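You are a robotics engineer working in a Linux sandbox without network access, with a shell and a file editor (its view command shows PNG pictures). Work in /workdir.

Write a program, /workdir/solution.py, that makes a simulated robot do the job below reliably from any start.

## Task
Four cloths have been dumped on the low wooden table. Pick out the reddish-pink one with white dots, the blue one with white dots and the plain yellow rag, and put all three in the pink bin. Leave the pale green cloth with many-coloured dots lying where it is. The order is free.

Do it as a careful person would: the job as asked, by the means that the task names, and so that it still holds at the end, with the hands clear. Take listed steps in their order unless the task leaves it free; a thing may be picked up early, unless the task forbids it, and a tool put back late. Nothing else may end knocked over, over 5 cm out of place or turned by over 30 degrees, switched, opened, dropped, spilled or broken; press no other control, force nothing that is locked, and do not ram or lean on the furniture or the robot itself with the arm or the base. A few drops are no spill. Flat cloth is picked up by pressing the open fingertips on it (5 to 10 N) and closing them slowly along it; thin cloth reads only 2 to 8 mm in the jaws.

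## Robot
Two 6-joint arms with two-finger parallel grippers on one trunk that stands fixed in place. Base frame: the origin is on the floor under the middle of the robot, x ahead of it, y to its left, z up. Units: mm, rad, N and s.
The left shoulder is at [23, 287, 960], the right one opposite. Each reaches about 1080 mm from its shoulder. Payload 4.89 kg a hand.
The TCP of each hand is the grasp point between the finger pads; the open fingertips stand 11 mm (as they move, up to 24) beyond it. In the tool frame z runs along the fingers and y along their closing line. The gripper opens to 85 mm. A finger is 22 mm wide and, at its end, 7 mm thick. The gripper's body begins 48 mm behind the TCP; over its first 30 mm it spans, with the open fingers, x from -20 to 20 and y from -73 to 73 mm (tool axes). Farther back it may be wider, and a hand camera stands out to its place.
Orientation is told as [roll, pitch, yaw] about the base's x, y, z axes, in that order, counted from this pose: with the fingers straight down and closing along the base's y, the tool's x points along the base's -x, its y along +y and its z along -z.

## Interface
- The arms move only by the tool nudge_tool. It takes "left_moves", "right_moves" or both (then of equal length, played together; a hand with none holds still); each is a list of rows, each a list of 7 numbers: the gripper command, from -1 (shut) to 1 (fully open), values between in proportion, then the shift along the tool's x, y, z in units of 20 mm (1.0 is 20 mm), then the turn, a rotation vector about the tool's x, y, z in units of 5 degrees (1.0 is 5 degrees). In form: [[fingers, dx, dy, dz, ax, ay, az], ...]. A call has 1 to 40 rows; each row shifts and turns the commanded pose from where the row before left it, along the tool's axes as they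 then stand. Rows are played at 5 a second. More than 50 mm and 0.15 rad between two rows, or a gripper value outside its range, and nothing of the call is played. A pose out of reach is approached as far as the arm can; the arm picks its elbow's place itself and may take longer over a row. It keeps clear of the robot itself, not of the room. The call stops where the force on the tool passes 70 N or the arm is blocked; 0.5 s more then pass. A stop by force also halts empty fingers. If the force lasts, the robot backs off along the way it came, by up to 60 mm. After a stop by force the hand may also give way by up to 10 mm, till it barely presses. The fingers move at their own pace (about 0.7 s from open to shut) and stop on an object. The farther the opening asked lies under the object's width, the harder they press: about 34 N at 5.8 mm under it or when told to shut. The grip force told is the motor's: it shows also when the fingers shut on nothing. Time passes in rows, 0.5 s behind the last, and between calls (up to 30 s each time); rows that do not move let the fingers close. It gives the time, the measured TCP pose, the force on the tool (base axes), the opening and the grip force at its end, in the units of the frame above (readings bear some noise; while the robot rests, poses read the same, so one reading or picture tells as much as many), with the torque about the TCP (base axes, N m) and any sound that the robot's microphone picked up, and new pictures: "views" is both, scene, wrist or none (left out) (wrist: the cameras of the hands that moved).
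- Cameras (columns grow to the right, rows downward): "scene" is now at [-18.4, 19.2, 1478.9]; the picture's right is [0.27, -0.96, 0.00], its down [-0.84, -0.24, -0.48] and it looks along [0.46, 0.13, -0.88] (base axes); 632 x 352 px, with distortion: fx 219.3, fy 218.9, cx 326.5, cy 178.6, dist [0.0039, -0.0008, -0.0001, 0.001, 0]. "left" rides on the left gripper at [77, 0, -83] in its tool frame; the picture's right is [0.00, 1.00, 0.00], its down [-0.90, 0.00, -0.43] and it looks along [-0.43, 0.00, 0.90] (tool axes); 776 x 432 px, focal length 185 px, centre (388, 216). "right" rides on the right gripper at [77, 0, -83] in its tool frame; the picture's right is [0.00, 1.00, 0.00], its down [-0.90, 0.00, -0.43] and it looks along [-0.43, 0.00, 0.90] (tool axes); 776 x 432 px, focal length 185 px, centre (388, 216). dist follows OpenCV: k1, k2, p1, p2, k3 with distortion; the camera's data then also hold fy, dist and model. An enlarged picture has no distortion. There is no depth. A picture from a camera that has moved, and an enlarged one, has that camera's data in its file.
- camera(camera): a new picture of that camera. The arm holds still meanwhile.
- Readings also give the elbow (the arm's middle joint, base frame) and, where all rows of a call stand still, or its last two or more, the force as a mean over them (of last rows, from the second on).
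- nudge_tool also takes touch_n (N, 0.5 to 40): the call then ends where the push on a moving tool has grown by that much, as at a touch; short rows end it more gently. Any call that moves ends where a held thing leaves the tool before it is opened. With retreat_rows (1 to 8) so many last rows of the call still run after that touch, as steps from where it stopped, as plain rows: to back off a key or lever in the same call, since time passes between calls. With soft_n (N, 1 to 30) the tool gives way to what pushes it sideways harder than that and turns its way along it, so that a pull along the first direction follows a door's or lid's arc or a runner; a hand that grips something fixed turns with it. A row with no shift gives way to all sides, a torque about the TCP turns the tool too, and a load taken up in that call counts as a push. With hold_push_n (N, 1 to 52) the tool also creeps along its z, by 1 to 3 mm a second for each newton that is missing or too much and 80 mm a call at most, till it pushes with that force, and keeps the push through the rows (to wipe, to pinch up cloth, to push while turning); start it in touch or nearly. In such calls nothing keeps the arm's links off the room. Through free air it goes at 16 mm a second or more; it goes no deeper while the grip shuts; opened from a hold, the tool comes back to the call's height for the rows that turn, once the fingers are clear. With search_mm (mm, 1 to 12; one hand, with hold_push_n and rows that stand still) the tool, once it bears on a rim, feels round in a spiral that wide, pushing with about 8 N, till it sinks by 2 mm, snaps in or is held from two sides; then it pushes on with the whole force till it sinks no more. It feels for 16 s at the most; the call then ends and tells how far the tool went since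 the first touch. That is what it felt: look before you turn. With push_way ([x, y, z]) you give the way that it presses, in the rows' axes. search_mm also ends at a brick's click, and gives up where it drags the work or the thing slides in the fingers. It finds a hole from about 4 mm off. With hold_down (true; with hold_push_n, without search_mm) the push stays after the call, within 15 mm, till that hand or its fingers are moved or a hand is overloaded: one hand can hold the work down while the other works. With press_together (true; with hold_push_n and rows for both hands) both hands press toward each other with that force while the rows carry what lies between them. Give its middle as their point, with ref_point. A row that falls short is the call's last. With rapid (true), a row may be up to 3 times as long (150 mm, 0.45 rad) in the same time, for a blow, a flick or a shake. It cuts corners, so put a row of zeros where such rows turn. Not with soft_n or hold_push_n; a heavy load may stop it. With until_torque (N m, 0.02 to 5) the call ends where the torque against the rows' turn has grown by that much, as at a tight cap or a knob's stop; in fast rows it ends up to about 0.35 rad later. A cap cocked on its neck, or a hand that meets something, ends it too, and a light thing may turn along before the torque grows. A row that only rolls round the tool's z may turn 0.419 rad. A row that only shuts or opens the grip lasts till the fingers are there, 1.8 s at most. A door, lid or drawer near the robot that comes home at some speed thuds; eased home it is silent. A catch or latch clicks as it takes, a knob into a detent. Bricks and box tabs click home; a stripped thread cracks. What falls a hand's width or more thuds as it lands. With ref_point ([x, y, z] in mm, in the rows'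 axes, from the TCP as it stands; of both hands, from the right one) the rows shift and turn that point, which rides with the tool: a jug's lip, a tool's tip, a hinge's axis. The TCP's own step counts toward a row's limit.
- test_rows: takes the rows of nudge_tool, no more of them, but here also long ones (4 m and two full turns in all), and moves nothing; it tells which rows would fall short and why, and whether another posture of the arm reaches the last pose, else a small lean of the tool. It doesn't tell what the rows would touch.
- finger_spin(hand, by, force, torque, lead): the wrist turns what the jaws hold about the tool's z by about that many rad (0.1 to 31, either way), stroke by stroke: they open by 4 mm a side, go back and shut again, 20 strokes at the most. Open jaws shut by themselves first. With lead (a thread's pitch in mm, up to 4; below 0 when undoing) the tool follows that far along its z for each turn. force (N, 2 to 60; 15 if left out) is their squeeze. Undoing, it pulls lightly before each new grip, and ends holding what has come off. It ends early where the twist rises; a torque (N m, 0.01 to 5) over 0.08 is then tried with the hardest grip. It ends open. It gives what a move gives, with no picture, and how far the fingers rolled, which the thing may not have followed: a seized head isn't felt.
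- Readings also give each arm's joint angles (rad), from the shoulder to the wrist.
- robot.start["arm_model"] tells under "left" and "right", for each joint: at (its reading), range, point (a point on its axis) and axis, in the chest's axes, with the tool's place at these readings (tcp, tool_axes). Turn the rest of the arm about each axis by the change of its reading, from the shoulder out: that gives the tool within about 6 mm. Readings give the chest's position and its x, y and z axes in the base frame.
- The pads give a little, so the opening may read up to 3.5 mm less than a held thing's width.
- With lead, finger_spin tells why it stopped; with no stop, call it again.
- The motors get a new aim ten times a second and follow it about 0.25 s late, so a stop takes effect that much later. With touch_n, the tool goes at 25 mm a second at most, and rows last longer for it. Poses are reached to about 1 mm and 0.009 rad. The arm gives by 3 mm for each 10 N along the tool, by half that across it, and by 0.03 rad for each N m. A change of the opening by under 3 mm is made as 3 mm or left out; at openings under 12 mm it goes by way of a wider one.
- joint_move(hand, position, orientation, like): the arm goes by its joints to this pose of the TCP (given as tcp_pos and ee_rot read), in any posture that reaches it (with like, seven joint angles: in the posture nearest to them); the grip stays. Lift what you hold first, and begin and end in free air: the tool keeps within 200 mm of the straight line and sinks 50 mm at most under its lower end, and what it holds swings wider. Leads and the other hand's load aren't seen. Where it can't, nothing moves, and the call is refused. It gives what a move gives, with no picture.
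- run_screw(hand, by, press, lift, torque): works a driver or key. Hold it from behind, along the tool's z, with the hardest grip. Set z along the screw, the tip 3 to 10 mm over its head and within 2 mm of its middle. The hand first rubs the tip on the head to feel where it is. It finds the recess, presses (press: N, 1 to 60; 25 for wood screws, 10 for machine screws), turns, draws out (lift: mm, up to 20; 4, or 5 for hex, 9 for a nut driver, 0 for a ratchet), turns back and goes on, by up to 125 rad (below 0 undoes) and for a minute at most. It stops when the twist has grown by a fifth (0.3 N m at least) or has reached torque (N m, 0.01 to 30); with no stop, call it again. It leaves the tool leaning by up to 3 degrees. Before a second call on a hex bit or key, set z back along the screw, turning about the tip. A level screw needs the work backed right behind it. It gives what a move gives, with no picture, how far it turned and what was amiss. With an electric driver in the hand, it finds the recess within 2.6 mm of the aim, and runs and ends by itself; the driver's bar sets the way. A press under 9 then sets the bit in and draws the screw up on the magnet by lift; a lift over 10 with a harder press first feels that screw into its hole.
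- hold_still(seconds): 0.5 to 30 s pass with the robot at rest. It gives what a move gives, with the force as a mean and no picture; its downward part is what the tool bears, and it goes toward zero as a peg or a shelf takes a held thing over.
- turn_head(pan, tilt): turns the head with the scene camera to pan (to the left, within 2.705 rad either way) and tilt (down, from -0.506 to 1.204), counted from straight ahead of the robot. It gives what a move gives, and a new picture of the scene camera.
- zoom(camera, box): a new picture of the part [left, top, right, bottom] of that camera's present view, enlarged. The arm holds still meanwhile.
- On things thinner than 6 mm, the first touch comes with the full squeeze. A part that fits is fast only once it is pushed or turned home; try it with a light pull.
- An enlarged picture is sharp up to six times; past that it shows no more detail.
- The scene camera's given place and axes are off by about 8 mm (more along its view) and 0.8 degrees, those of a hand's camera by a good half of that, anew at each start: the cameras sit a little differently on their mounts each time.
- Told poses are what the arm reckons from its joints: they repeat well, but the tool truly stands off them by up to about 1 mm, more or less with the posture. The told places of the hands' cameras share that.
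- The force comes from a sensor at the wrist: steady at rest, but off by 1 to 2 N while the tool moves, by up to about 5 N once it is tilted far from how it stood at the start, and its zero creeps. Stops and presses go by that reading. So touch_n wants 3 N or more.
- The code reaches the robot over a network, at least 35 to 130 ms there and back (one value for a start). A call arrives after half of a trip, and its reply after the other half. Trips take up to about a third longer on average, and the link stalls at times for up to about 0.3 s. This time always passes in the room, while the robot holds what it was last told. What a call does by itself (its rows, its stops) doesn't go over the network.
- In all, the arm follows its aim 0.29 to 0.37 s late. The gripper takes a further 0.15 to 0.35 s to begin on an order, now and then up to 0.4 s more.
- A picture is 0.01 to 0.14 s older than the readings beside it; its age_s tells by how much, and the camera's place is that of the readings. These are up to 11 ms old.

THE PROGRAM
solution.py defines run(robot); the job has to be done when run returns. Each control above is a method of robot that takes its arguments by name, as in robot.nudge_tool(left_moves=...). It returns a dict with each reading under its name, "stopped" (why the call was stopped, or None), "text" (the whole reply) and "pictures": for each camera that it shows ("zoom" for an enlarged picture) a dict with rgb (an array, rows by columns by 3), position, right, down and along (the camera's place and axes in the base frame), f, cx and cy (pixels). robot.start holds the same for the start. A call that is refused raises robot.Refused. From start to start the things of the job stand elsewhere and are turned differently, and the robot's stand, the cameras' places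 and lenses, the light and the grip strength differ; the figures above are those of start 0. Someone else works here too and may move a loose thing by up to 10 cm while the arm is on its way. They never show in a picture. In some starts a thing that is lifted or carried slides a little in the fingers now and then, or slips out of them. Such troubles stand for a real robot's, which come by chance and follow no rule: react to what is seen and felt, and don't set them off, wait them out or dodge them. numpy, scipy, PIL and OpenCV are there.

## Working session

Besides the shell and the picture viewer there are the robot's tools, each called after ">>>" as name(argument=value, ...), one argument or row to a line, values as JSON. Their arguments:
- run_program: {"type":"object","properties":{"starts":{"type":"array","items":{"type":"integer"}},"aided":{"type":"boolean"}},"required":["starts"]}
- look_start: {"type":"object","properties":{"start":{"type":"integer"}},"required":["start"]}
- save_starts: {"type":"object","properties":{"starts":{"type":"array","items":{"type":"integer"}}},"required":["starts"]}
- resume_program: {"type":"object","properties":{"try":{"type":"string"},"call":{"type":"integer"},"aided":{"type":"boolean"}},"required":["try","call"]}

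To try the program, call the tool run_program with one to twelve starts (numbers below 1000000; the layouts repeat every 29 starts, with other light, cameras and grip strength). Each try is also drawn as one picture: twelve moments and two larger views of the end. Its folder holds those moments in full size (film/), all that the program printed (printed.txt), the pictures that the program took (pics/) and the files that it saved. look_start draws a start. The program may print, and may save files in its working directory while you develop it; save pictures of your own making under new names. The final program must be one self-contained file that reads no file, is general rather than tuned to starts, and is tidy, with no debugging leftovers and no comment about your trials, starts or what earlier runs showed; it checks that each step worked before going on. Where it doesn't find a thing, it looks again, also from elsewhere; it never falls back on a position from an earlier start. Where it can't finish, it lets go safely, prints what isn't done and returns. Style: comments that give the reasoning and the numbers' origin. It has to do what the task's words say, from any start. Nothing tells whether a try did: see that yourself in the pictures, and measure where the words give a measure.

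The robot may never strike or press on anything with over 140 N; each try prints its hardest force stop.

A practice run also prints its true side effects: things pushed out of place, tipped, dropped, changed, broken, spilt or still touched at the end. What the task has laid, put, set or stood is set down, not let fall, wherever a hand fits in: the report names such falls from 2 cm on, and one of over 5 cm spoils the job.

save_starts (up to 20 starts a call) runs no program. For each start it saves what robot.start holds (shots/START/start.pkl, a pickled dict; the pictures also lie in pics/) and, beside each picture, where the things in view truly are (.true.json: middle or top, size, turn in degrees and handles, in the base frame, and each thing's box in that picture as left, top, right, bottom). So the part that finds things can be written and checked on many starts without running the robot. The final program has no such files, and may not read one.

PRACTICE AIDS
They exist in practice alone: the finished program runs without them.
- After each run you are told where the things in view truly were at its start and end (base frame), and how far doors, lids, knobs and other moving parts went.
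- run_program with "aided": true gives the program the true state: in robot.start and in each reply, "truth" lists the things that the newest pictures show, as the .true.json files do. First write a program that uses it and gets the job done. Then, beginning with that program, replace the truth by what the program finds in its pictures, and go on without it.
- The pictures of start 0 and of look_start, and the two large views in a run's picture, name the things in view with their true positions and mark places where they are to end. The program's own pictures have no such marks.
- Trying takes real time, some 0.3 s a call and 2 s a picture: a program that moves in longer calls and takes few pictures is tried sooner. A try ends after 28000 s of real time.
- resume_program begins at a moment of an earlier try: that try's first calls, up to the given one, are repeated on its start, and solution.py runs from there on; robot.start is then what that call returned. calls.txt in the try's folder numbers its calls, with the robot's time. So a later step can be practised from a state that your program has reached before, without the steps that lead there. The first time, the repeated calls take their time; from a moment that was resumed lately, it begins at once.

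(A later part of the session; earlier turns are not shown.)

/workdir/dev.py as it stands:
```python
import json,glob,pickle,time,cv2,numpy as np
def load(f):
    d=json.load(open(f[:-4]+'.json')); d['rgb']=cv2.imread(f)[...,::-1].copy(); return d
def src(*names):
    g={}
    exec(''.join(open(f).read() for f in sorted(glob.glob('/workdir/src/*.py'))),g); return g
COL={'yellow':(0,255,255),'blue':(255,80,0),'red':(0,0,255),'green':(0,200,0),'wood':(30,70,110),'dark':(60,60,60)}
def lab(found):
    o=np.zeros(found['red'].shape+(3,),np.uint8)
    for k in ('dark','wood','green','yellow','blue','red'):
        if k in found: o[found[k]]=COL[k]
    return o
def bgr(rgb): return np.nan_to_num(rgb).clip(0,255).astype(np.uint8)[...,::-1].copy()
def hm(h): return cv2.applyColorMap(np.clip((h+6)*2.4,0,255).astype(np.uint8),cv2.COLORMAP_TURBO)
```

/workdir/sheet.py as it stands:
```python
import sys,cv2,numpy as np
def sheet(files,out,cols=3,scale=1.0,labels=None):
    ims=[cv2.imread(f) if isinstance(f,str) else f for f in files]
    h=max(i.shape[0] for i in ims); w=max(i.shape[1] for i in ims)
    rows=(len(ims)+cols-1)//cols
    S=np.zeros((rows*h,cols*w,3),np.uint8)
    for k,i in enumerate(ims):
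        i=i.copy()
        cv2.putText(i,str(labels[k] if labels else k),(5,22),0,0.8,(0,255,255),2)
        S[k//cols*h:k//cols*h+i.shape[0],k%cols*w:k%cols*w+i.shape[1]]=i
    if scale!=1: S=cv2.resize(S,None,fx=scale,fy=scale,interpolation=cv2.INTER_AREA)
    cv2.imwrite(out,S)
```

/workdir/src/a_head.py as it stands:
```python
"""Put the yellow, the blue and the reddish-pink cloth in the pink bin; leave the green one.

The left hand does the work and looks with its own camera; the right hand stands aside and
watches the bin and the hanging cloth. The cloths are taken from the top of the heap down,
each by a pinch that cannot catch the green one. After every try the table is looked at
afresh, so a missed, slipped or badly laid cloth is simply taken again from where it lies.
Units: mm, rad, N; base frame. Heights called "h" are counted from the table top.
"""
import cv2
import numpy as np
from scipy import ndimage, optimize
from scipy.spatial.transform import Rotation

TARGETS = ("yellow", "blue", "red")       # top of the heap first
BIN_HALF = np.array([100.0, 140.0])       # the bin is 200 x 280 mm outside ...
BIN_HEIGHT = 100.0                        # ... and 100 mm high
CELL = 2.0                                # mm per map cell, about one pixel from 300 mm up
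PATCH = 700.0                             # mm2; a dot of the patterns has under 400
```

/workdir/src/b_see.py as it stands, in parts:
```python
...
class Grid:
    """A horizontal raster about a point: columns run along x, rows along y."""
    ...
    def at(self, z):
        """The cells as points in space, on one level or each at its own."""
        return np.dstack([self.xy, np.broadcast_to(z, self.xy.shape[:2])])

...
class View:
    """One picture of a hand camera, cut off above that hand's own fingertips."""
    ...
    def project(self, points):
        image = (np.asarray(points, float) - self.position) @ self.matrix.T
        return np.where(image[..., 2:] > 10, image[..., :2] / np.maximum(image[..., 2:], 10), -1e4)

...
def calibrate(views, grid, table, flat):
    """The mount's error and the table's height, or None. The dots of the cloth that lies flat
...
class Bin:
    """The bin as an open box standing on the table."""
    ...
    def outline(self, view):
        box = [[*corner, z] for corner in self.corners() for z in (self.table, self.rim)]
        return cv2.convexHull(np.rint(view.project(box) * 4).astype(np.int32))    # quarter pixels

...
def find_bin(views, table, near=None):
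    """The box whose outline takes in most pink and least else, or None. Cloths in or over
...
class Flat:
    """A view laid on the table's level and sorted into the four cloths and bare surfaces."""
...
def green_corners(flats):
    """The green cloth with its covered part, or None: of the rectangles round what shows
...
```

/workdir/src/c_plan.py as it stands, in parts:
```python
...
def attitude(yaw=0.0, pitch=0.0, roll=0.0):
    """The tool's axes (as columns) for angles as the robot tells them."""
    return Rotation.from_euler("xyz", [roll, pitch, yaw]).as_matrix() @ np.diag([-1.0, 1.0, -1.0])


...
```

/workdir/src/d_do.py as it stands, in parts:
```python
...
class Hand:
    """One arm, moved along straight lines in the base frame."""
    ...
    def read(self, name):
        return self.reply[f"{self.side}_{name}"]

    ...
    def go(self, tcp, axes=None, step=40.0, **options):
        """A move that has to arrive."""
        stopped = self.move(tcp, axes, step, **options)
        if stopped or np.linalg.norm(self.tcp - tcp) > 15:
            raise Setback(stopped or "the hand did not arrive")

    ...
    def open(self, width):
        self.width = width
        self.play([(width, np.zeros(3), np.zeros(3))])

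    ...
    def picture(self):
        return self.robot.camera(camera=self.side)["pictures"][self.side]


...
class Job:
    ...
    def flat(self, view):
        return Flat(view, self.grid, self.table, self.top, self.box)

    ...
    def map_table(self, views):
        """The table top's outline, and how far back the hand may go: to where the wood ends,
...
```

View /workdir/runs/008_start1/film.png

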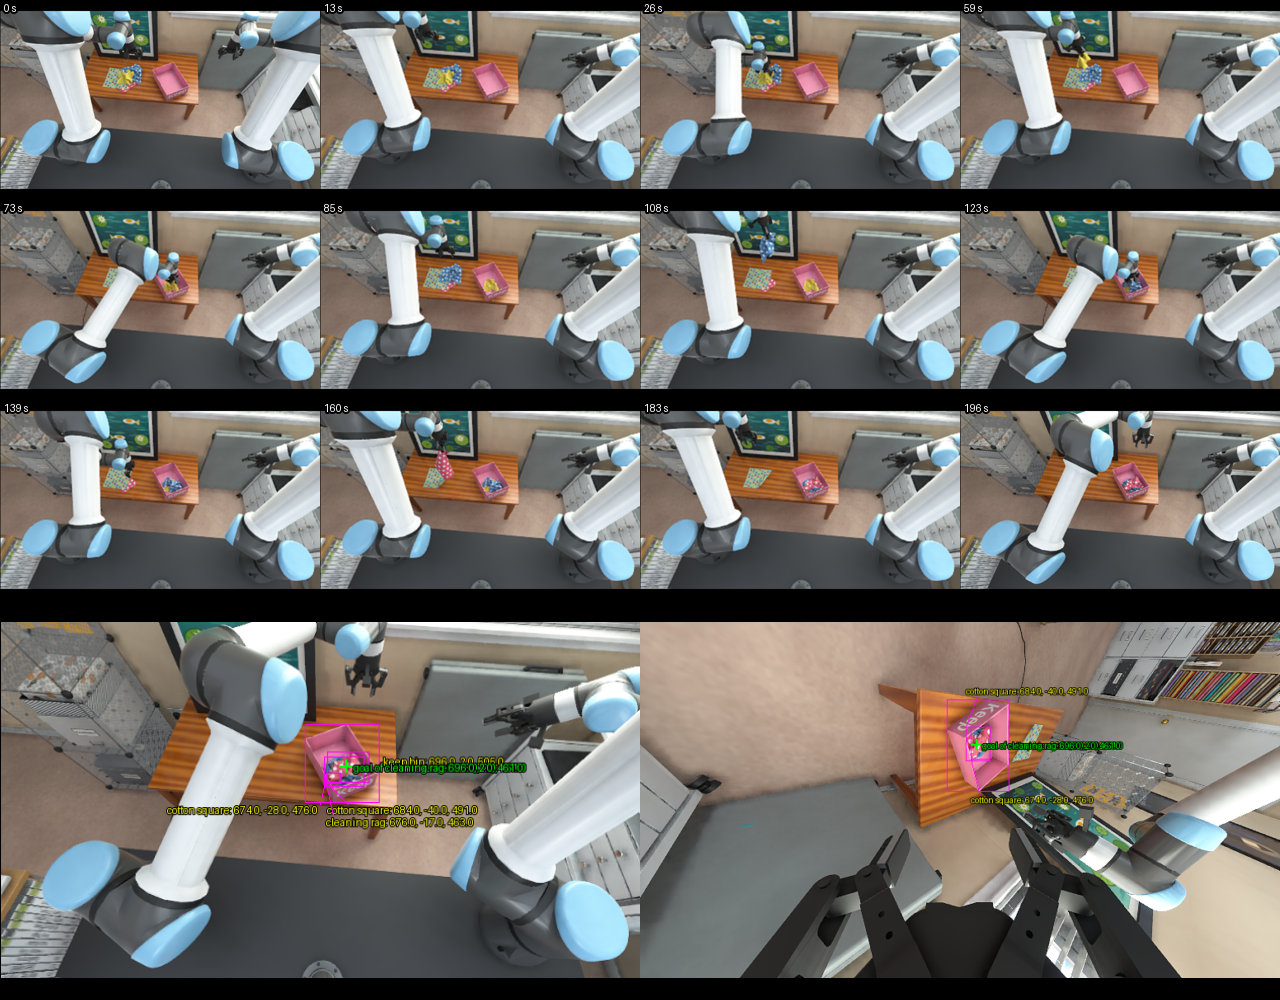

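```bash
cd /workdir; cat runs/008_start1/printed.txt | cut -c1-200; ls runs/008_start1 runs/008_start1/pics | grep -v json | tr '\n' ' '; cat runs/008_start1/calls.txt | cut -c1-110 | head -70
```

```text
   found {'yellow': ([723.72, 401.48]), 'blue': ([797.06, 334.17]), 'red': ([620.42, 363.13])}
pinch yellow [728. 377.] -30 60.0 52.75 0 table 454.8 back 970 green [715. 481.] bin [681. -11.] -61
   agree 0.97
   agree low 0.92
   shut (53.1, [727.8, 376.4, 530.8], 'F', 0.6, 'w', 1.9, 24.8, '', [])
   carry (55.3, [727.8, 376.8, 600.8], 'F', -0.9, 'w', 1.9, 24.5, '', [])
   green bare 0.0
   carry (57.8, [727.0, 376.8, 690.9], 'F', -0.2, 'w', 1.9, 25.1, '', [])
   carry (59.2, [727.7, 376.3, 744.3], 'F', -0.5, 'w', 1.9, 25.2, '', [])
   hang ({'yellow'}, (113.47389741471733), (289.4738974147173))
   carry (60.8, [727.1, 376.1, 791.0], 'F', -1.0, 'w', 1.9, 25.0, '', [])
   hang ({'yellow'}, (164.17389741471737), (336.1738974147174))
   put (([689.63,  -9.2 , 509.61]), ([0.  , 0.  , 0.56]), ([689.63,  -9.2 ]), (2.1279391839377535))
   carry (65.2, [689.4, -9.4, 791.4], 'F', -0.1, 'w', 1.9, 24.7, '', [])
   bin moved 5.8
   carry (68.2, [690.2, -8.7, 604.3], 'F', 0.9, 'w', 1.9, 24.9, '', [])
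   bin moved 5.59
   down (73.0, [688.4, -8.8, 509.0], 'F', -0.1, 'w', 1.9, 24.6, '', [])
Trying again: the bin is not to be seen.
   found {'blue': ([771.75, 357.8 ]), 'red': ([628.21, 360.52])}
pinch blue [784. 314.] -60 68.0 None 30 table 454.8 back 970 green [715. 481.] bin [680. -10.] 119
   agree 0.95
   touch h 1.8
   agree low 1.0
   shut (98.7, [813.1, 327.9, 480.9], 'F', 10.4, 'w', 4.7, 7.9, '', [])
   carry (100.9, [811.0, 327.1, 544.9], 'F', -0.4, 'w', 4.3, 6.9, '', [])
   green bare 0.0
   carry (103.7, [814.1, 328.4, 640.8], 'F', -1.0, 'w', 4.3, 7.0, '', [])
   carry (105.7, [812.9, 328.3, 745.0], 'F', -1.4, 'w', 4.3, 6.7, '', [])
   hang (set(), (70.17389741471737), (290.1738974147174))
   carry (107.7, [812.9, 328.3, 835.0], 'F', -2.0, 'w', 4.3, 6.7, '', [])
   hang ({'blue'}, (156.17389741471737), (380.1738974147174))
   put (([689.06,  -6.11, 509.61]), ([0.  , 0.  , 0.54]), ([689.06,  -6.11]), (2.1136534696520393))
   carry (111.9, [689.3, -6.1, 835.1], 'F', -0.6, 'w', 4.3, 6.9, '', [])
   bin moved 0.0
   carry (115.3, [689.5, -7.0, 605.1], 'F', -0.1, 'w', 4.3, 7.3, '', [])
Trying again: the bin is not to be seen.
   found {'red': ([649.07, 356.45])}
pinch red [681. 328.] -90 68.0 None 2 table 454.8 back 970 green [717. 478.] bin [692.  -5.] -60
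   agree 0.92
   touch h 3.6
   agree low 1.0
   shut (151.2, [683.9, 328.5, 482.7], 'F', 7.2, 'w', 4.0, 30.7, '', [])
   carry (153.6, [682.9, 329.5, 549.5], 'F', -0.6, 'w', 4.0, 31.5, '', [])
   green bare 0.0
   carry (156.2, [684.2, 328.9, 642.0], 'F', -0.8, 'w', 4.0, 30.9, '', [])
   carry (158.1, [684.2, 328.7, 744.9], 'F', -1.2, 'w', 4.0, 30.7, '', [])
   hang (set(), (70.07389741471735), (290.07389741471735))
   carry (160.2, [684.6, 328.8, 834.5], 'F', -1.3, 'w', 4.0, 30.8, '', [])
   hang (set(), (71.67389741471737), (379.6738974147174))
   carry (162.2, [684.4, 330.0, 923.0], 'F', -0.9, 'w', 4.0, 31.1, '', [])
   hang ({'yellow', 'red'}, (174.17389741471737), (468.1738974147174))
   put (([692.33,  -5.  , 509.61]), ([0.  , 0.  , 0.52]), ([692.33,  -5.  ]), (-1.05))
   carry (166.8, [693.6, -6.0, 924.4], 'F', -1.5, 'w', 4.0, 31.3, '', [])
   bin moved 8.57
   carry (171.0, [692.2, -4.3, 604.7], 'F', -0.4, 'w', 4.0, 30.9, '', [])
   bin moved 5.93
   down (176.1, [692.8, -4.6, 508.4], 'F', 0.5, 'w', 4.0, 30.9, '', [])
Trying again: the bin is not to be seen.
Not done: not seen to be in the bin: yellow
runs/008_start1: calls.txt film film.png hang_02.png hang_03.png hang_05.png hang_06.png hang_08.png hang_09.png hang_10.png pics plan_01_yellow.png plan_04_blue.png plan_07_red.png printed.txt solution.py  runs/008_start1/pics: 000_left.png 000_right.png 000_scene.png 003_left.png 005_left.png 008_left.png 010_left.png 012_left.png 015_left.png 016_right.png 017_right.png 019_left.png 021_left.png 024_left.png 025_right.png 027_right.png 028_left.png 031_left.png 035_left.png 039_right.png 040_zoom.png 042_right.png 043_zoom.png 044_right.png 047_right.png 049_right.png 052_right.png 057_left.png 058_right.png 060_left.png 062_left.png 065_left.png 066_right.png 068_right.png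 069_left.png 072_left.png 076_left.png 079_right.png 080_zoom.png 083_right.png 084_zoom.png 085_right.png 087_right.png 090_right.png 097_left.png 098_right.png 101_left.png 103_left.png 105_left.png 106_right.png 109_right.png 110_left.png 112_left.png 116_left.png 119_right.png 120_zoom.png 123_right.png 124_zoom.png 126_right.png 127_zoom.png 128_right.png 130_right.png 133_right.png 135_right.png 140_left.png 141_right.png 143_left.png 144_right.png 146_left.png 147_right.png 149_left.png 150_right.png 153_left.png 154_right.png 1 2.0 s nudge_tool
2 3.1 s nudge_tool
3 3.2 s camera
4 4.8 s nudge_tool
5 4.9 s camera
6 6.7 s nudge_tool
7 6.8 s camera
8 8.8 s nudge_tool
9 8.9 s camera
10 11.0 s nudge_tool
11 11.1 s camera
12 13.3 s nudge_tool
13 13.4 s camera
14 13.6 s camera
15 13.8 s camera
16 15.7 s nudge_tool
17 15.8 s camera
18 17.3 s nudge_tool
19 17.4 s camera
20 18.6 s nudge_tool
21 18.7 s camera
22 18.8 s camera
23 22.0 s nudge_tool
24 22.1 s camera
25 22.3 s camera
26 25.8 s nudge_tool
27 25.9 s camera
28 53.1 s nudge_tool
29 55.3 s nudge_tool
30 55.4 s camera
31 57.8 s nudge_tool
32 59.2 s nudge_tool
33 59.3 s camera
34 59.4 s zoom
35 60.8 s nudge_tool
36 60.9 s camera
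37 61.0 s zoom
38 61.2 s camera
39 65.2 s nudge_tool
40 65.3 s camera
41 68.2 s nudge_tool
42 68.3 s camera
43 73.0 s nudge_tool
44 73.1 s camera
45 75.2 s nudge_tool
46 76.8 s nudge_tool
47 79.8 s nudge_tool
48 79.8 s camera
49 80.0 s camera
50 82.0 s nudge_tool
51 82.1 s camera
52 83.5 s nudge_tool
53 83.6 s camera
54 84.8 s nudge_tool
55 84.9 s camera
56 85.0 s camera
57 89.2 s nudge_tool
58 89.3 s camera
59 89.5 s camera
60 95.5 s nudge_tool
61 95.6 s camera
62 98.7 s nudge_tool
63 100.9 s nudge_tool
64 101.0 s camera
65 103.7 s nudge_tool
66 105.7 s nudge_tool
67 105.8 s camera
68 105.9 s zoom
69 107.7 s nudge_tool
70 107.8 s camera
```

```bash
cd /workdir && python3 - <<'E'
from sheet import sheet
import glob
r='runs/008_start1/'
sheet([r+'pics/'+x for x in ('015_left.png','016_right.png','049_right.png','052_right.png','090_right.png','135_right.png')],'v/a.jpg',2,1.0)
sheet(sorted(glob.glob('runs/008_*/plan*')),'v/b.jpg',3,0.7)
E
```

```text
(no output)
```

View /workdir/v/a.jpg

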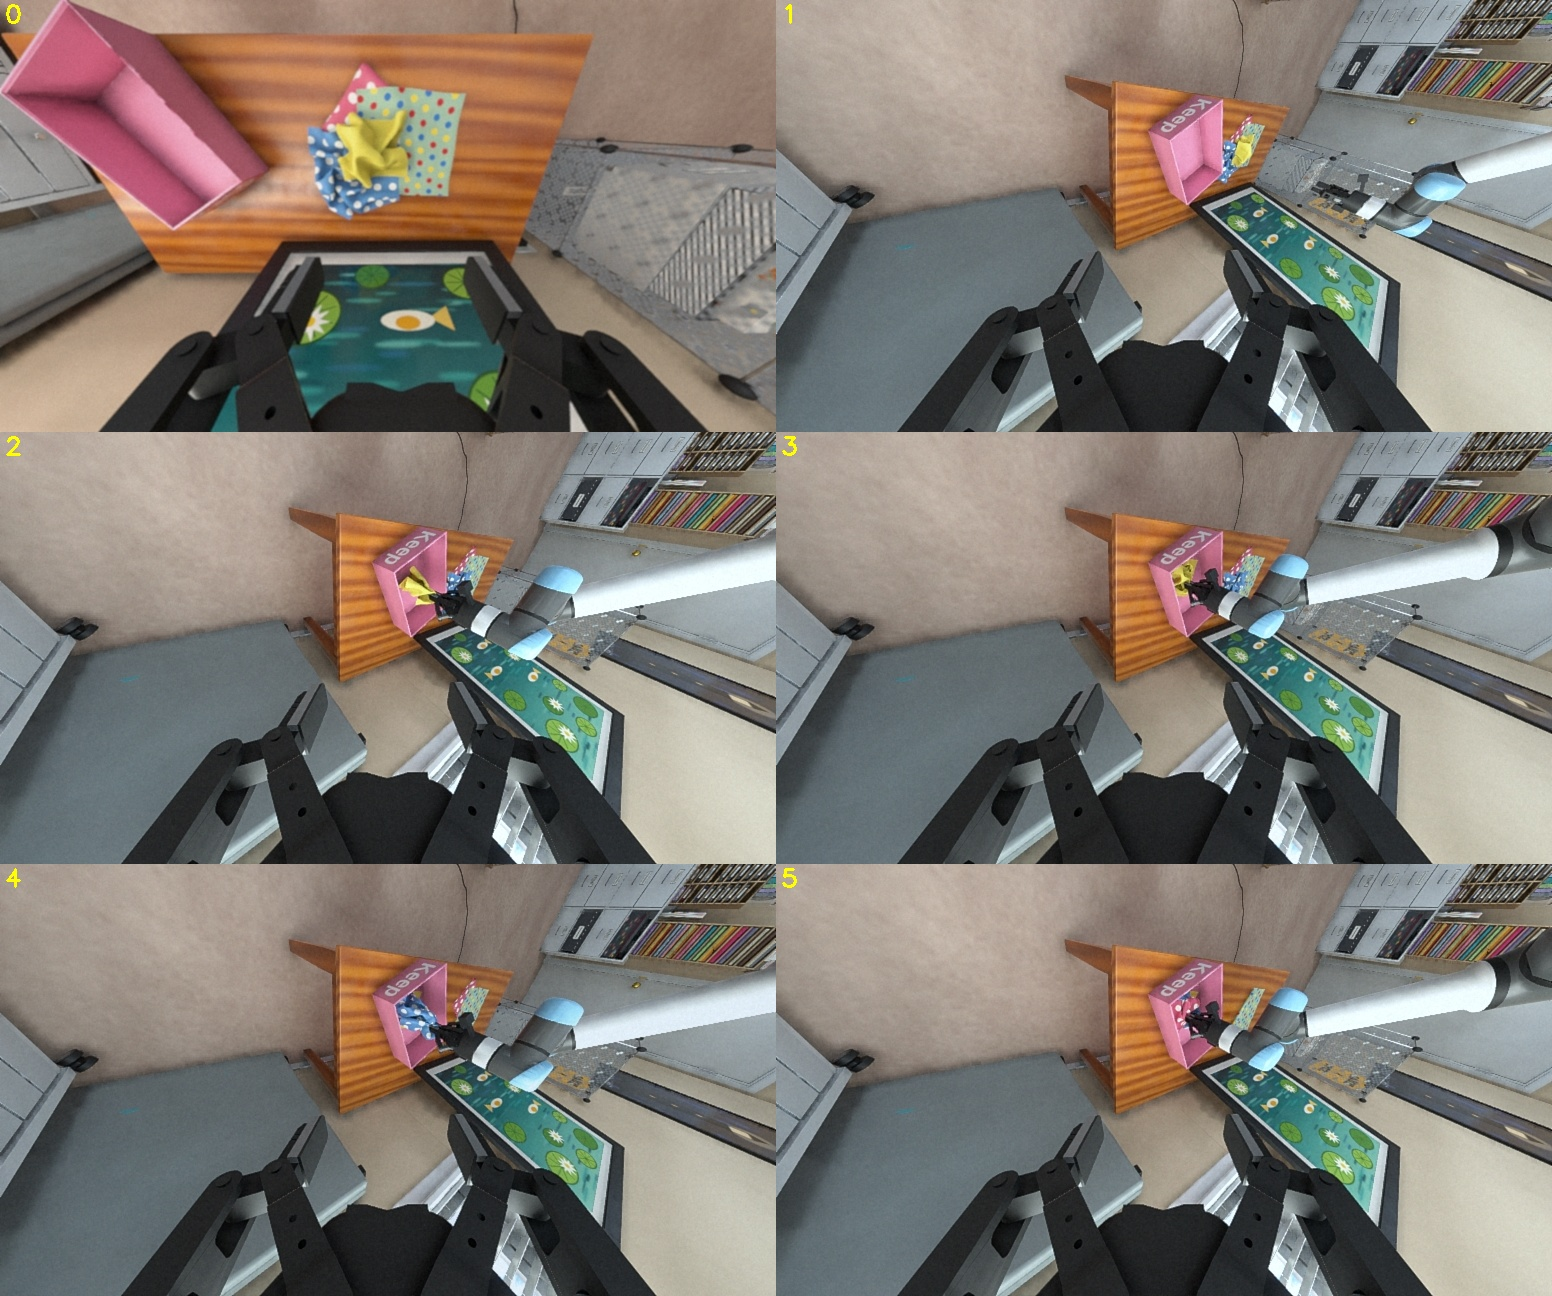

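View /workdir/v/b.jpg

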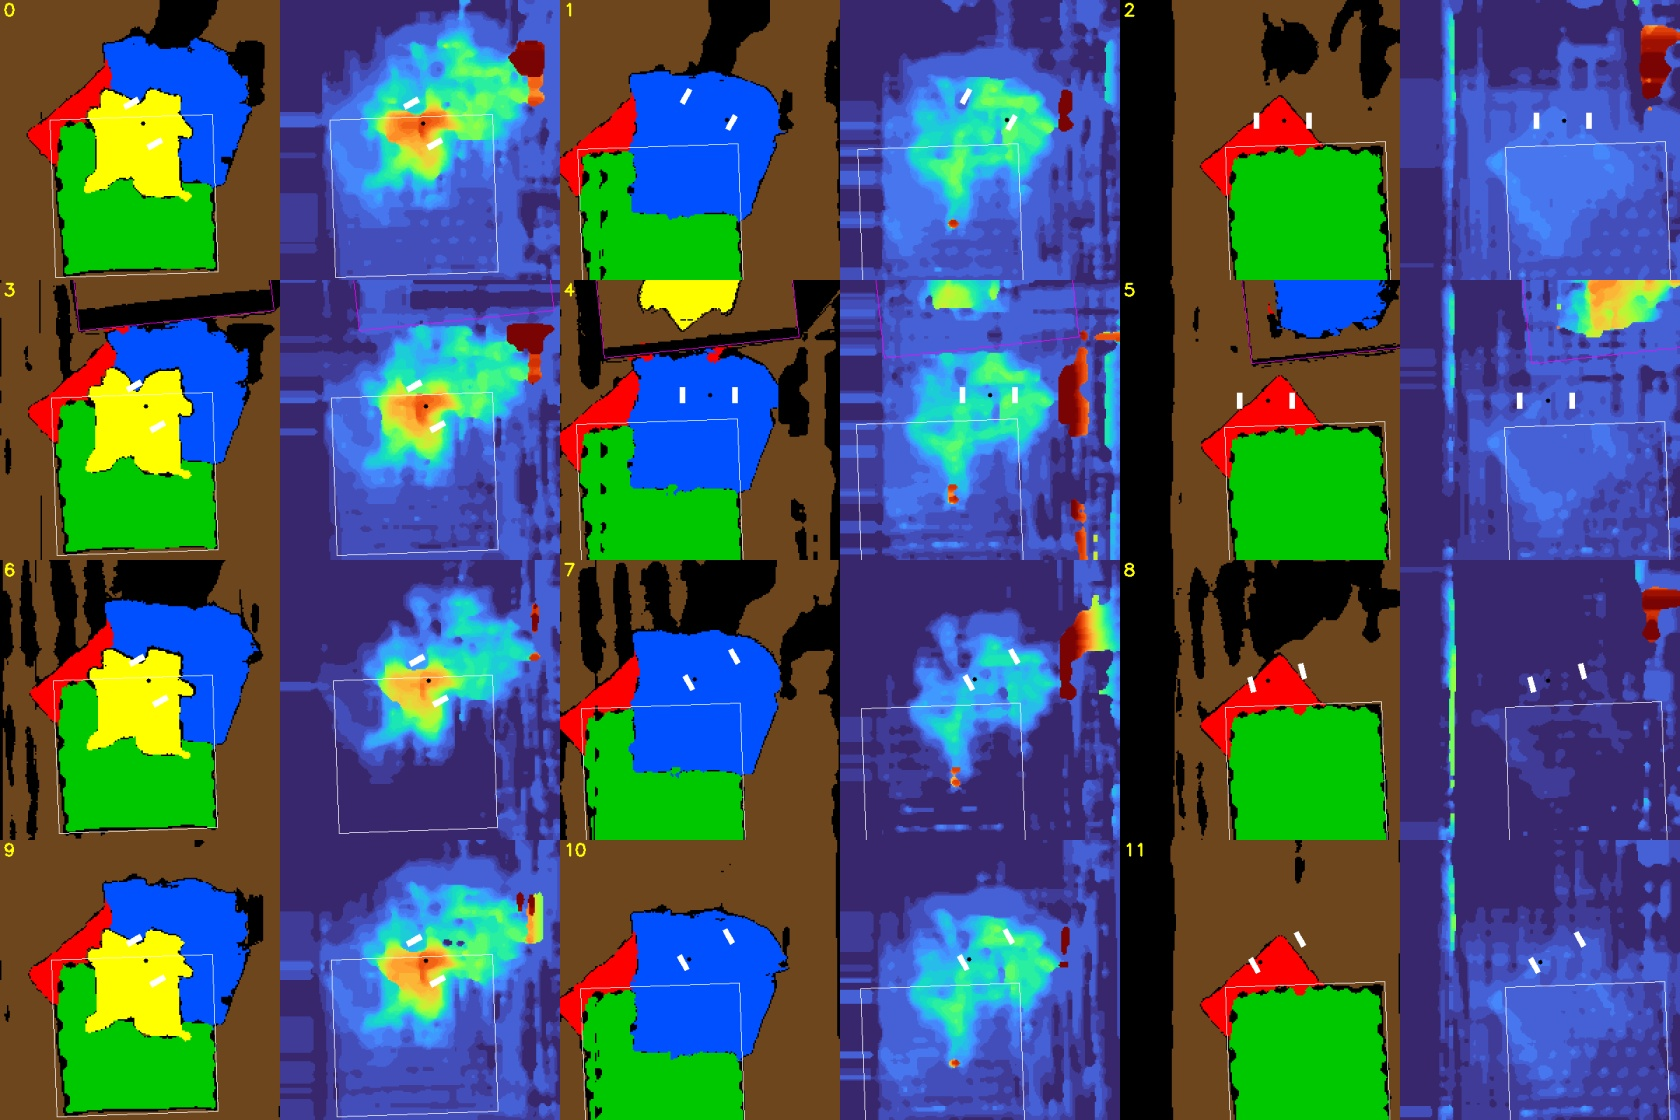

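```bash
cd /workdir && cat > t5.py <<'E'
from dev import *
from sheet import sheet
G=src(); globals().update(G)
r='runs/008_start1/pics/'
st=pickle.load(open(f'shots/1/start.pkl','rb'))
class Rb: start=st
j=Job(Rb); j.table=455.
V=[View(load(r+f'{n:03d}_left.png')) for n in (5,8,10,12)]
j.map_table(V[:1])
j.mount,j.table=calibrate(V[2:]+V[:2],j.grid,455.,j.flat(V[2]).masks['green']); print(j.mount,j.table)
outs=[]
for n,cam in ((15,'left'),(19,'left'),(21,'left'),(24,'left'),(16,'right'),(52,'right'),(90,'right'),(146,'left')):
    v=View(load(r+f'{n:03d}_{cam}.png'),j.mount if cam=='left' else np.zeros(6))
    true=Bin([696,2],np.radians(120),455)
    b=find_bin([v],j.table,true)
    print(n,None if b is None else (np.round(b.centre),round(np.degrees(b.yaw))))
    c=v.colours
    either = c["yellow"] | c["blue"] | c["white"] | c["dark"]
    e=np.dstack([np.where(c['pink'],255,np.where(either,128,0))]*3).astype(np.uint8)
    ims=[]
    for im in (bgr(v.rgb),e):
        im=cv2.resize(im,None,fx=2,fy=2)
        cv2.polylines(im,[(true.outline(v)//2).astype(np.int32)],True,(0,255,0))
        if b: cv2.polylines(im,[(b.outline(v)//2).astype(np.int32)],True,(255,0,0))
        p=v.project([696,2,505])*2
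        x0=int(np.clip(p[0]-300,0,im.shape[1]-600)); ims.append(im[:,x0:x0+600])
    cv2.imwrite(f'tmp/c{n}.png',np.hstack(ims)); outs.append(f'tmp/c{n}.png')
sheet(outs,'v/a.jpg',2,0.7)
E
python3 t5.py
```

```text
[-3.76359694e+00 -2.50237516e+00  3.54356490e+00  8.46964228e-03
 -1.97654043e-04 -6.79252667e-03] 454.78878746580176
15 (array([691.,  -8.]), 120)
19 (array([683.,  -9.]), 118)
21 (array([719., -35.]), 29)
24 (array([688.,  -7.]), 120)
16 (array([704.,   1.]), 121)
52 None
90 None
146 (array([690.,  -4.]), -60)
```

View /workdir/v/a.jpg

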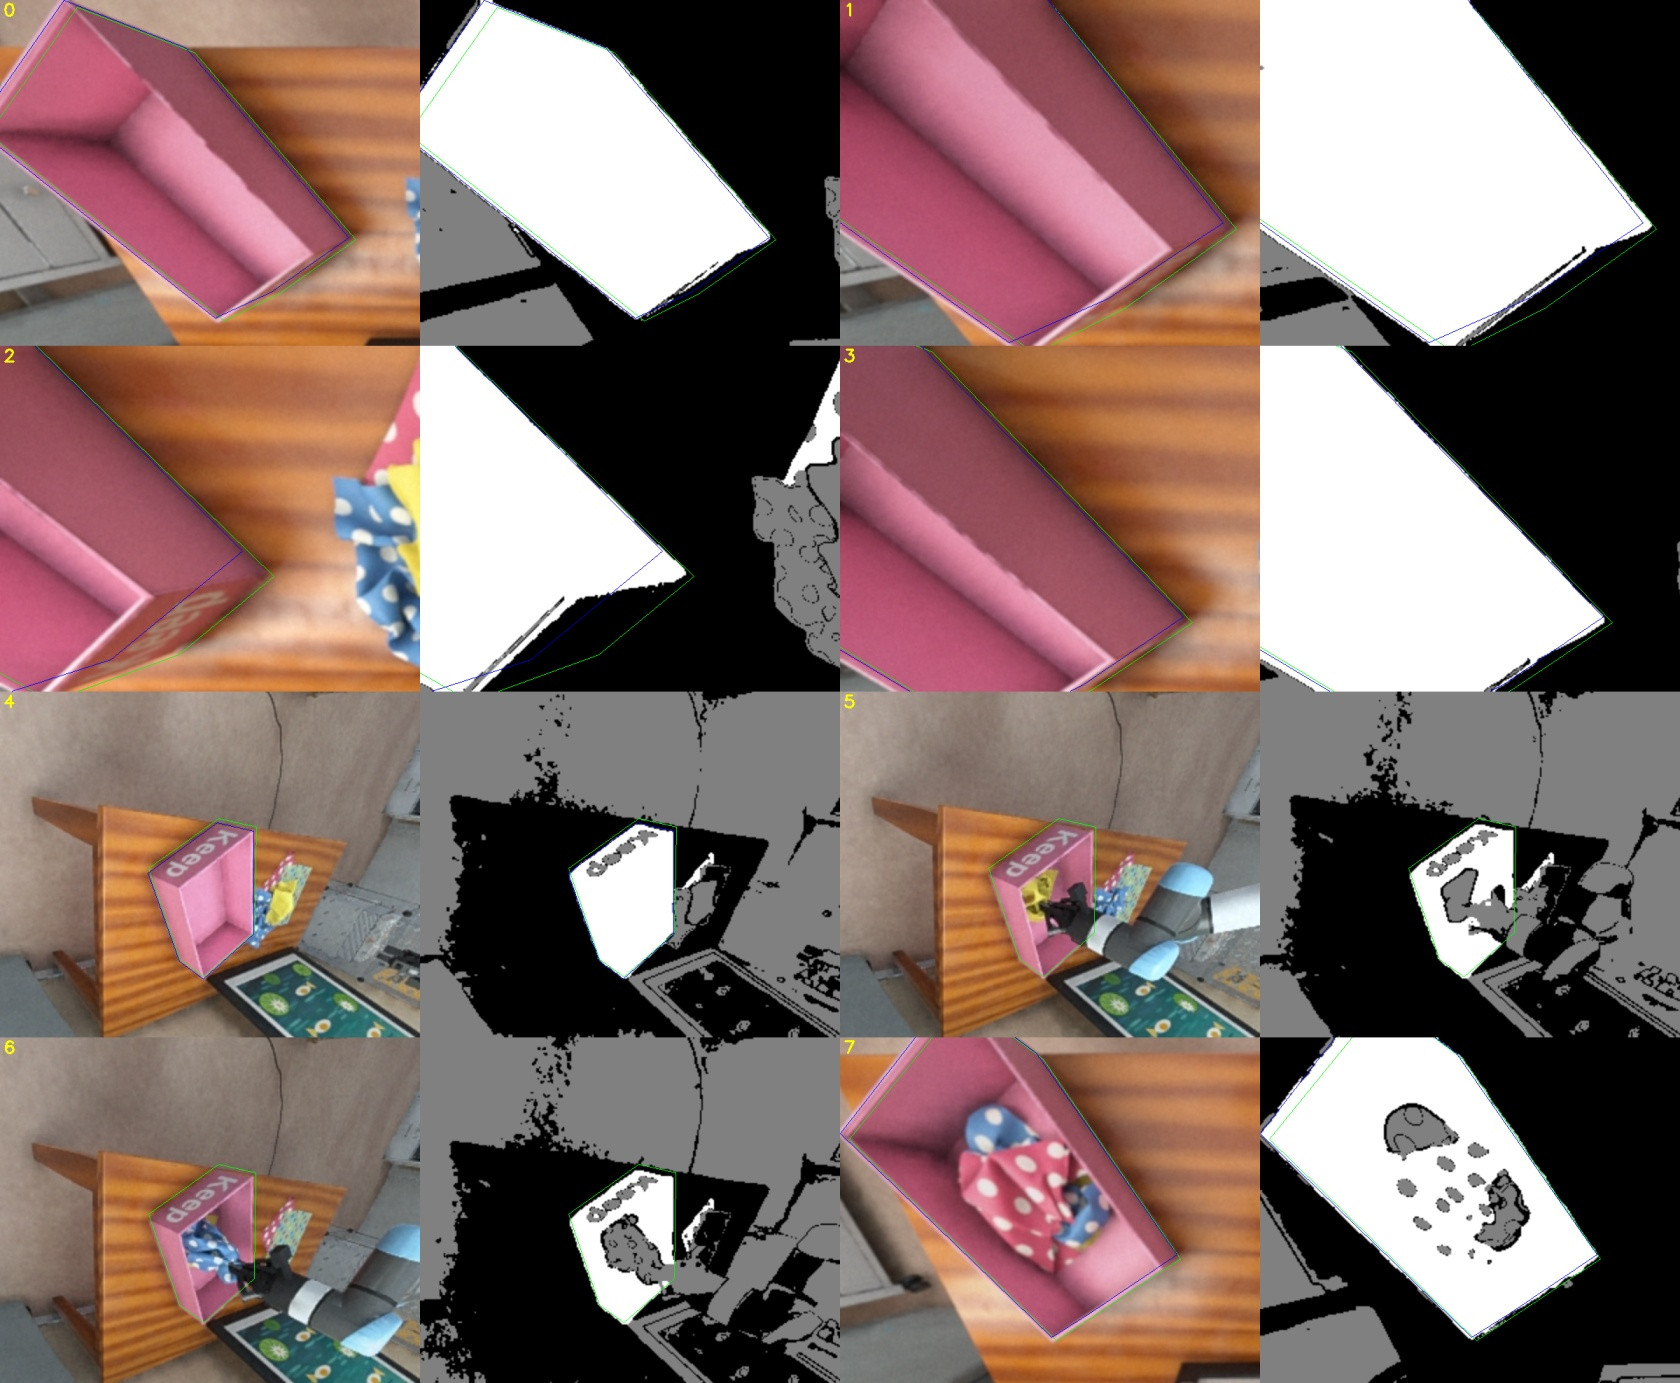

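```bash
cd /workdir && python3 - <<'E'
import cv2,glob,numpy as np
ims=[]
for f in sorted(glob.glob('runs/008_*/hang*')):
    im=cv2.imread(f); im=cv2.copyMakeBorder(im,0,200-im.shape[0],0,4,0,value=(80,0,80)); ims.append(im)
while len(ims)%6: ims.append(ims[0]*0)
cv2.imwrite('v/a.jpg',np.vstack([np.hstack(ims[i:i+6]) for i in range(0,len(ims),6)]))
from sheet import sheet
r='runs/008_start1/pics/'
sheet([r+x for x in ('126_right.png','127_zoom.png','084_zoom.png','043_zoom.png','110_left.png','112_left.png','116_left.png','031_left.png')],'v/b.jpg',2,0.8)
E
```

```text
(no output)
```

View /workdir/v/a.jpg

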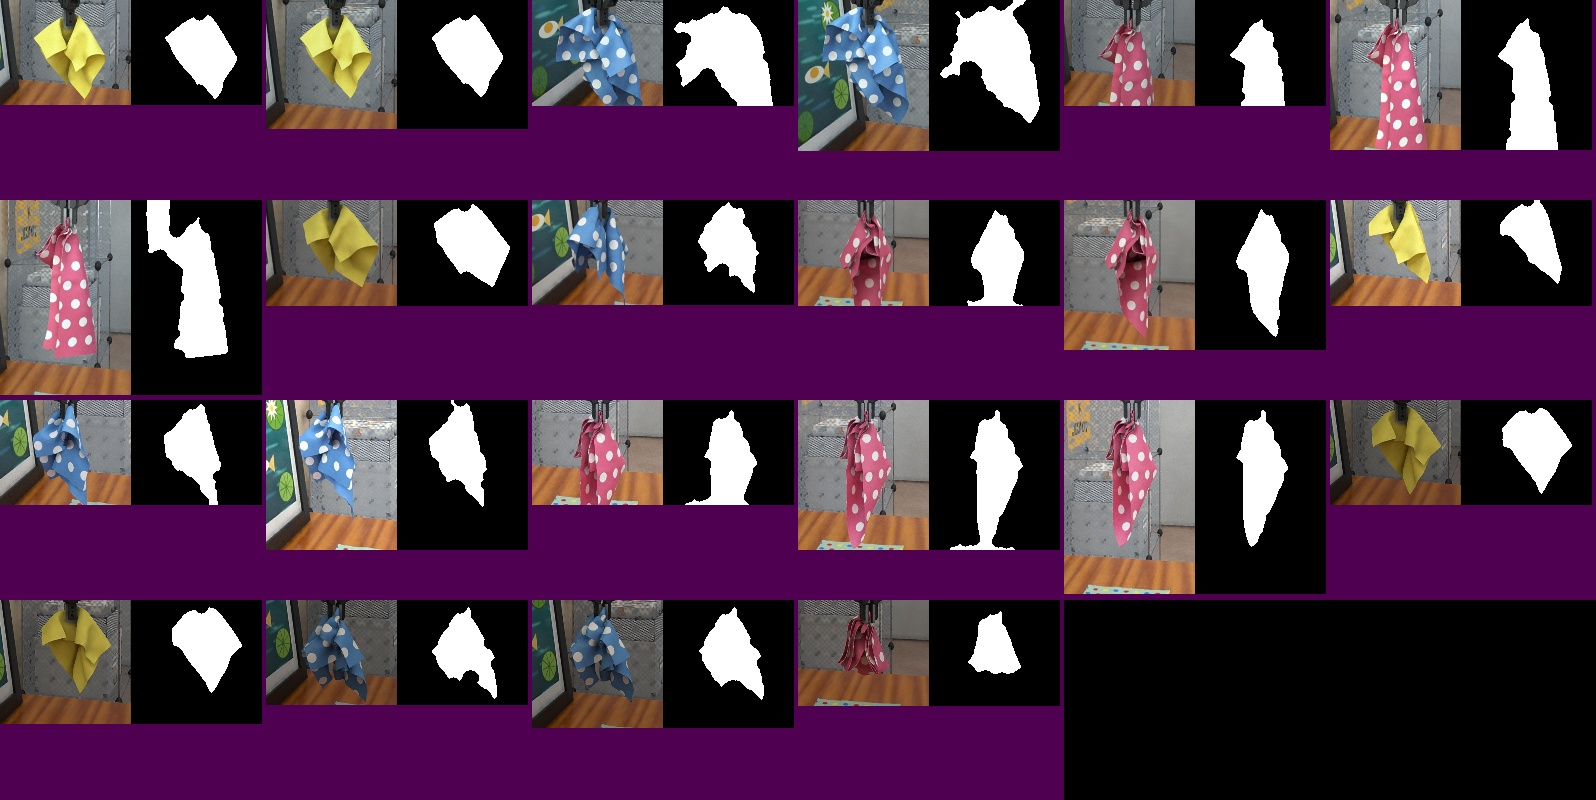

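View /workdir/v/b.jpg

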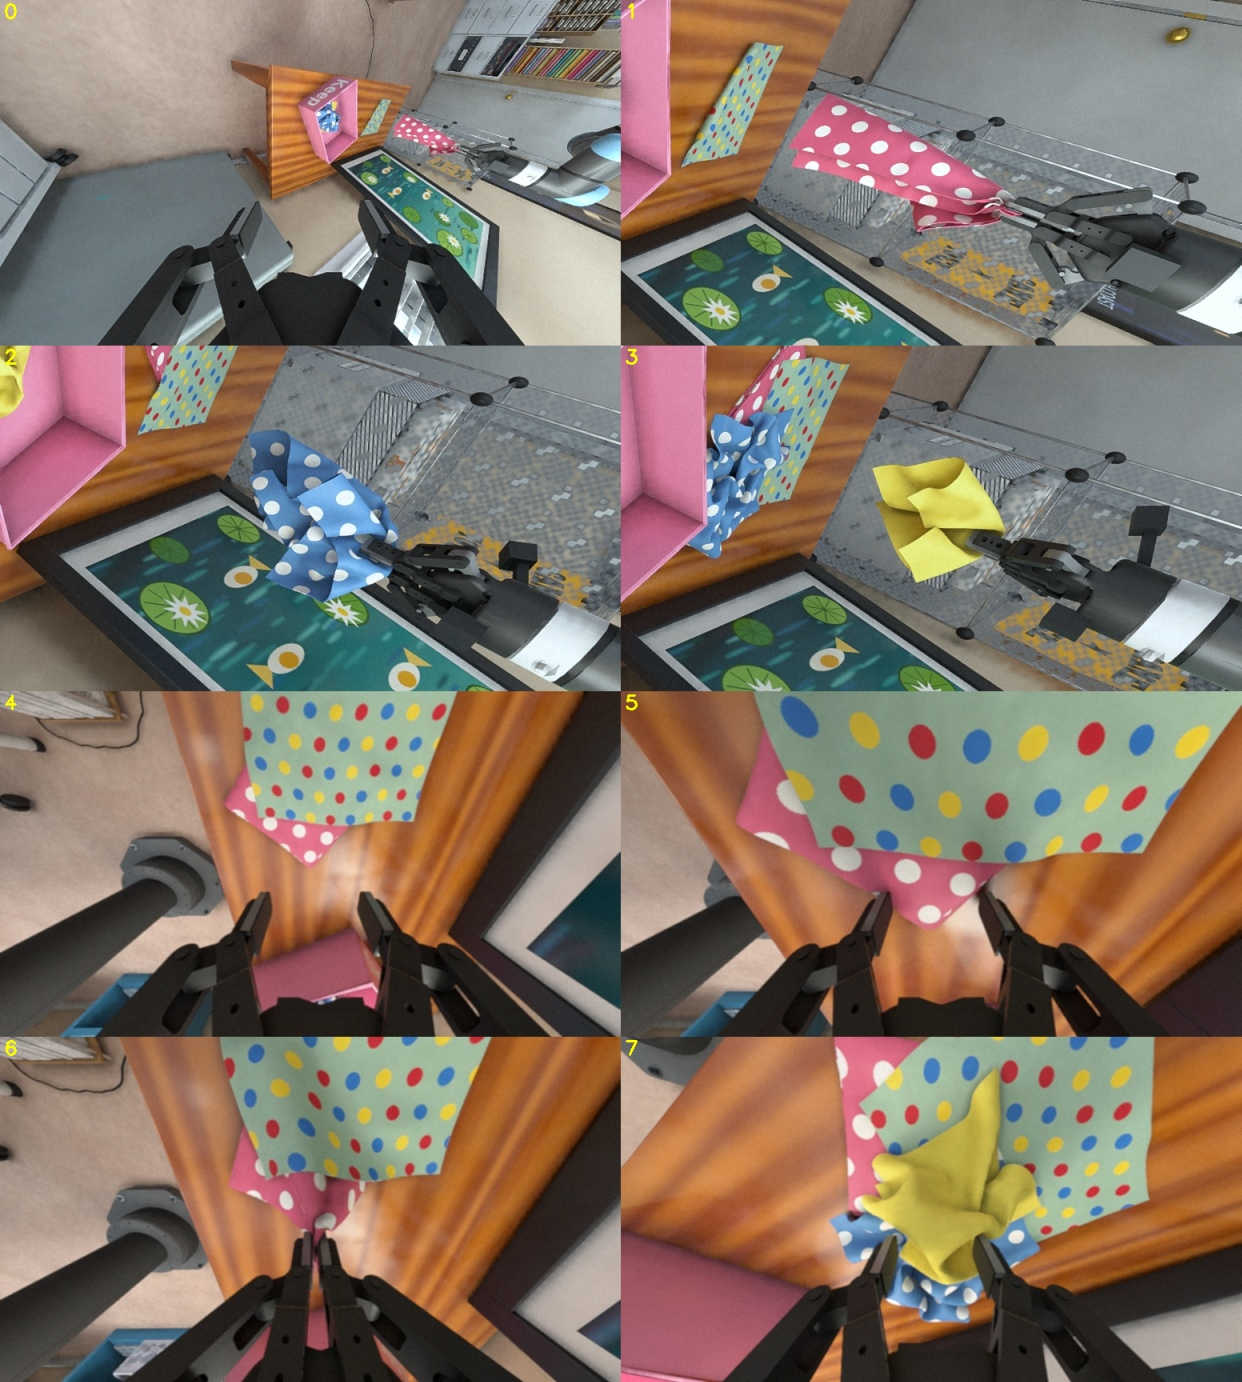

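```bash
cd /workdir && cat > gm.py <<'E'
# green before / after, from a run's own pictures
from dev import *
from sheet import sheet
import sys,os
G=src(); globals().update(G)
outs=[]
for r in sorted(glob.glob(f'runs/{sys.argv[1]}*')):
    fs=sorted(glob.glob(r+'/pics/*_left.png'))
    V=[(f,load(f)) for f in fs]
    hi=[(f,p) for f,p in V if p['position'][2]>880 and abs(p['along'][1])<0.02 and 250<p['position'][1]<520]
    a,b=View(hi[1][1]),View(hi[-1][1])
    grid=Grid(a.position,300); top=np.ones(grid.size[::-1],bool)
    ims=[];cs=[]
    for v in (a,b):
        fl=Flat(v,grid,456,top,None); c=green_corners([fl]); cs.append(c)
        ims.append(bgr(v.read(v.rgb,grid.at(456))))
    for im in ims: cv2.polylines(im,[np.rint((cs[0]-grid.origin)/2).astype(np.int32)],True,(255,255,255))
    print(r,np.round(cs[1].mean(0)-cs[0].mean(0)),os.path.basename(hi[-1][0]))
    o=f'tmp/g_{os.path.basename(r)}.png'; cv2.imwrite(o,ims[1]); outs.append(o)
sheet(outs,'v/a.jpg',6 if len(outs)>4 else 4,1.0,[o[6:-4] for o in outs])
E
python3 gm.py 008
```

```text
runs/008_start1 [1. 3.] 146_left.png
runs/008_start13 [-1. -5.] 129_left.png
runs/008_start7 [-1. -6.] 136_left.png
runs/008_start8 [-1. -5.] 132_left.png
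```

View /workdir/v/a.jpg

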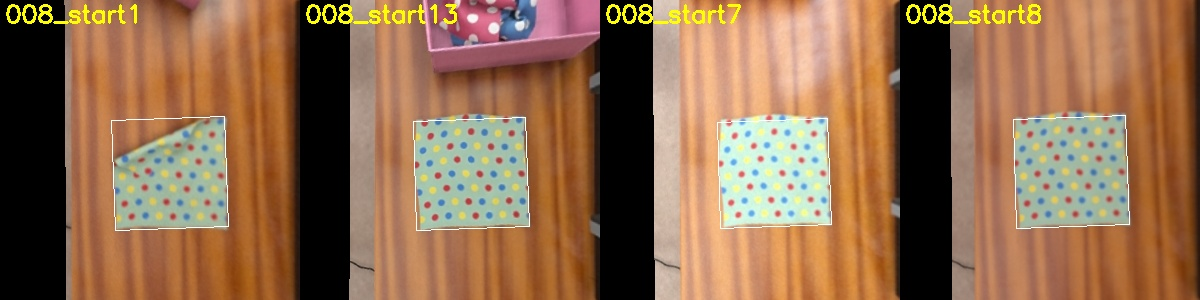

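```bash
cd /workdir && grep -n "151.2 s\|148.0 s\|147" runs/008_start1/calls.txt | head; sed -n 92,102p runs/008_start1/calls.txt
cat > exp.sh <<'E'
# exp.sh FILE: solution.py = library + experiment
cd /workdir && cat src/a_head.py src/b_see.py src/c_plan.py src/d_do.py src/e_debug.py $1 > solution.py
E
cat > tmp/x1.py <<'E'

def run(robot):
    h=Hand(robot,'left'); h.width=0.0
    low=h.tcp
    h.go(low+[0,0,50],step=10); h.picture()
    for k in range(1,4):
        h.go(low+[0,-35*k,50+80*k],step=12); robot.zoom(camera='right',box=[400,90,620,230])
    h.go([700,250,900],step=20); robot.zoom(camera='right',box=[400,90,620,230])
    h.go([700,350,900],attitude(),step=30); h.picture()
E
sh exp.sh tmp/x1.py
```

```text
96:96 151.2 s nudge_tool
92 139.1 s camera
93 139.3 s camera
94 145.5 s nudge_tool
95 145.6 s camera
96 151.2 s nudge_tool
97 153.6 s nudge_tool
98 153.7 s camera
99 156.2 s nudge_tool
100 158.1 s nudge_tool
101 158.2 s camera
102 158.4 s zoom
```

>>> resume_program(
  try="008_start1",
  call=96,
)

```text
start 1: the program ran to its end; ended at 166 s after 12 calls; force stops 0; side effects: fabric is still touched; picture: runs/009_start1/film.png
truly, at the start (base frame, mm): cotton square middle [670.0, 400.0, 458.0], its own corners [[679.0, 292.0, 456.0], [684.0, 297.0, 458.0], [680.0, 299.0, 459.0], [675.0, 299.0, 462.0]], 27% lying open; keep bin middle [696.0, 2.0, 505.0], turned 120.0 degrees; cotton square middle [774.0, 360.0, 471.0], its own corners [[674.0, 460.0, 461.0], [674.0, 264.0, 456.0], [867.0, 340.0, 456.0], [842.0, 465.0, 456.0]], 42% lying open; cleaning rag middle [719.0, 402.0, 491.0], its own corners [[644.0, 476.0, 468.0], [668.0, 340.0, 460.0], [783.0, 340.0, 491.0], [783.0, 482.0, 457.0]], 46% lying open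; painting cloth middle [718.0, 478.0, 458.0], its own corners [[833.0, 588.0, 456.0], [615.0, 593.0, 456.0], [608.0, 374.0, 462.0], [825.0, 368.0, 456.0]], 100% lying open; framed picture middle [1031.0, 435.0, 872.0], turned -90.0 degrees
truly, at the end (base frame, mm): cotton square middle [674.0, 348.0, 756.0], its own corners [[725.0, 383.0, 622.0], [700.0, 401.0, 629.0], [721.0, 353.0, 891.0], [723.0, 350.0, 894.0]], 10% lying open; keep bin middle [696.0, 2.0, 505.0], turned 120.0 degrees; cotton square middle [670.0, -24.0, 489.0], its own corners [[620.0, -59.0, 464.0], [748.0, -70.0, 459.0], [673.0, 58.0, 461.0], [672.0, -47.0, 463.0]], 21% lying open; cleaning rag middle [676.0, -16.0, 465.0], its own corners [[721.0, -46.0, 459.0], [707.0, -56.0, 461.0], [758.0, -37.0, 459.0], [620.0, 58.0, 461.0]], 38% lying open; framed picture middle [1031.0, 435.0, 872.0], turned -90.0 degrees
```

```bash
cd /workdir; python3 - <<'E'
from sheet import sheet
import glob
f=[x for x in sorted(glob.glob('runs/009_start1/pics/*.png')) if '000_' not in x]; print(f)
sheet(f[-6:],'v/a.jpg',3,0.7)
E
```

```text
['runs/009_start1/pics/117_left.png', 'runs/009_start1/pics/119_zoom.png', 'runs/009_start1/pics/121_zoom.png', 'runs/009_start1/pics/124_zoom.png', 'runs/009_start1/pics/126_zoom.png', 'runs/009_start1/pics/128_left.png']
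```

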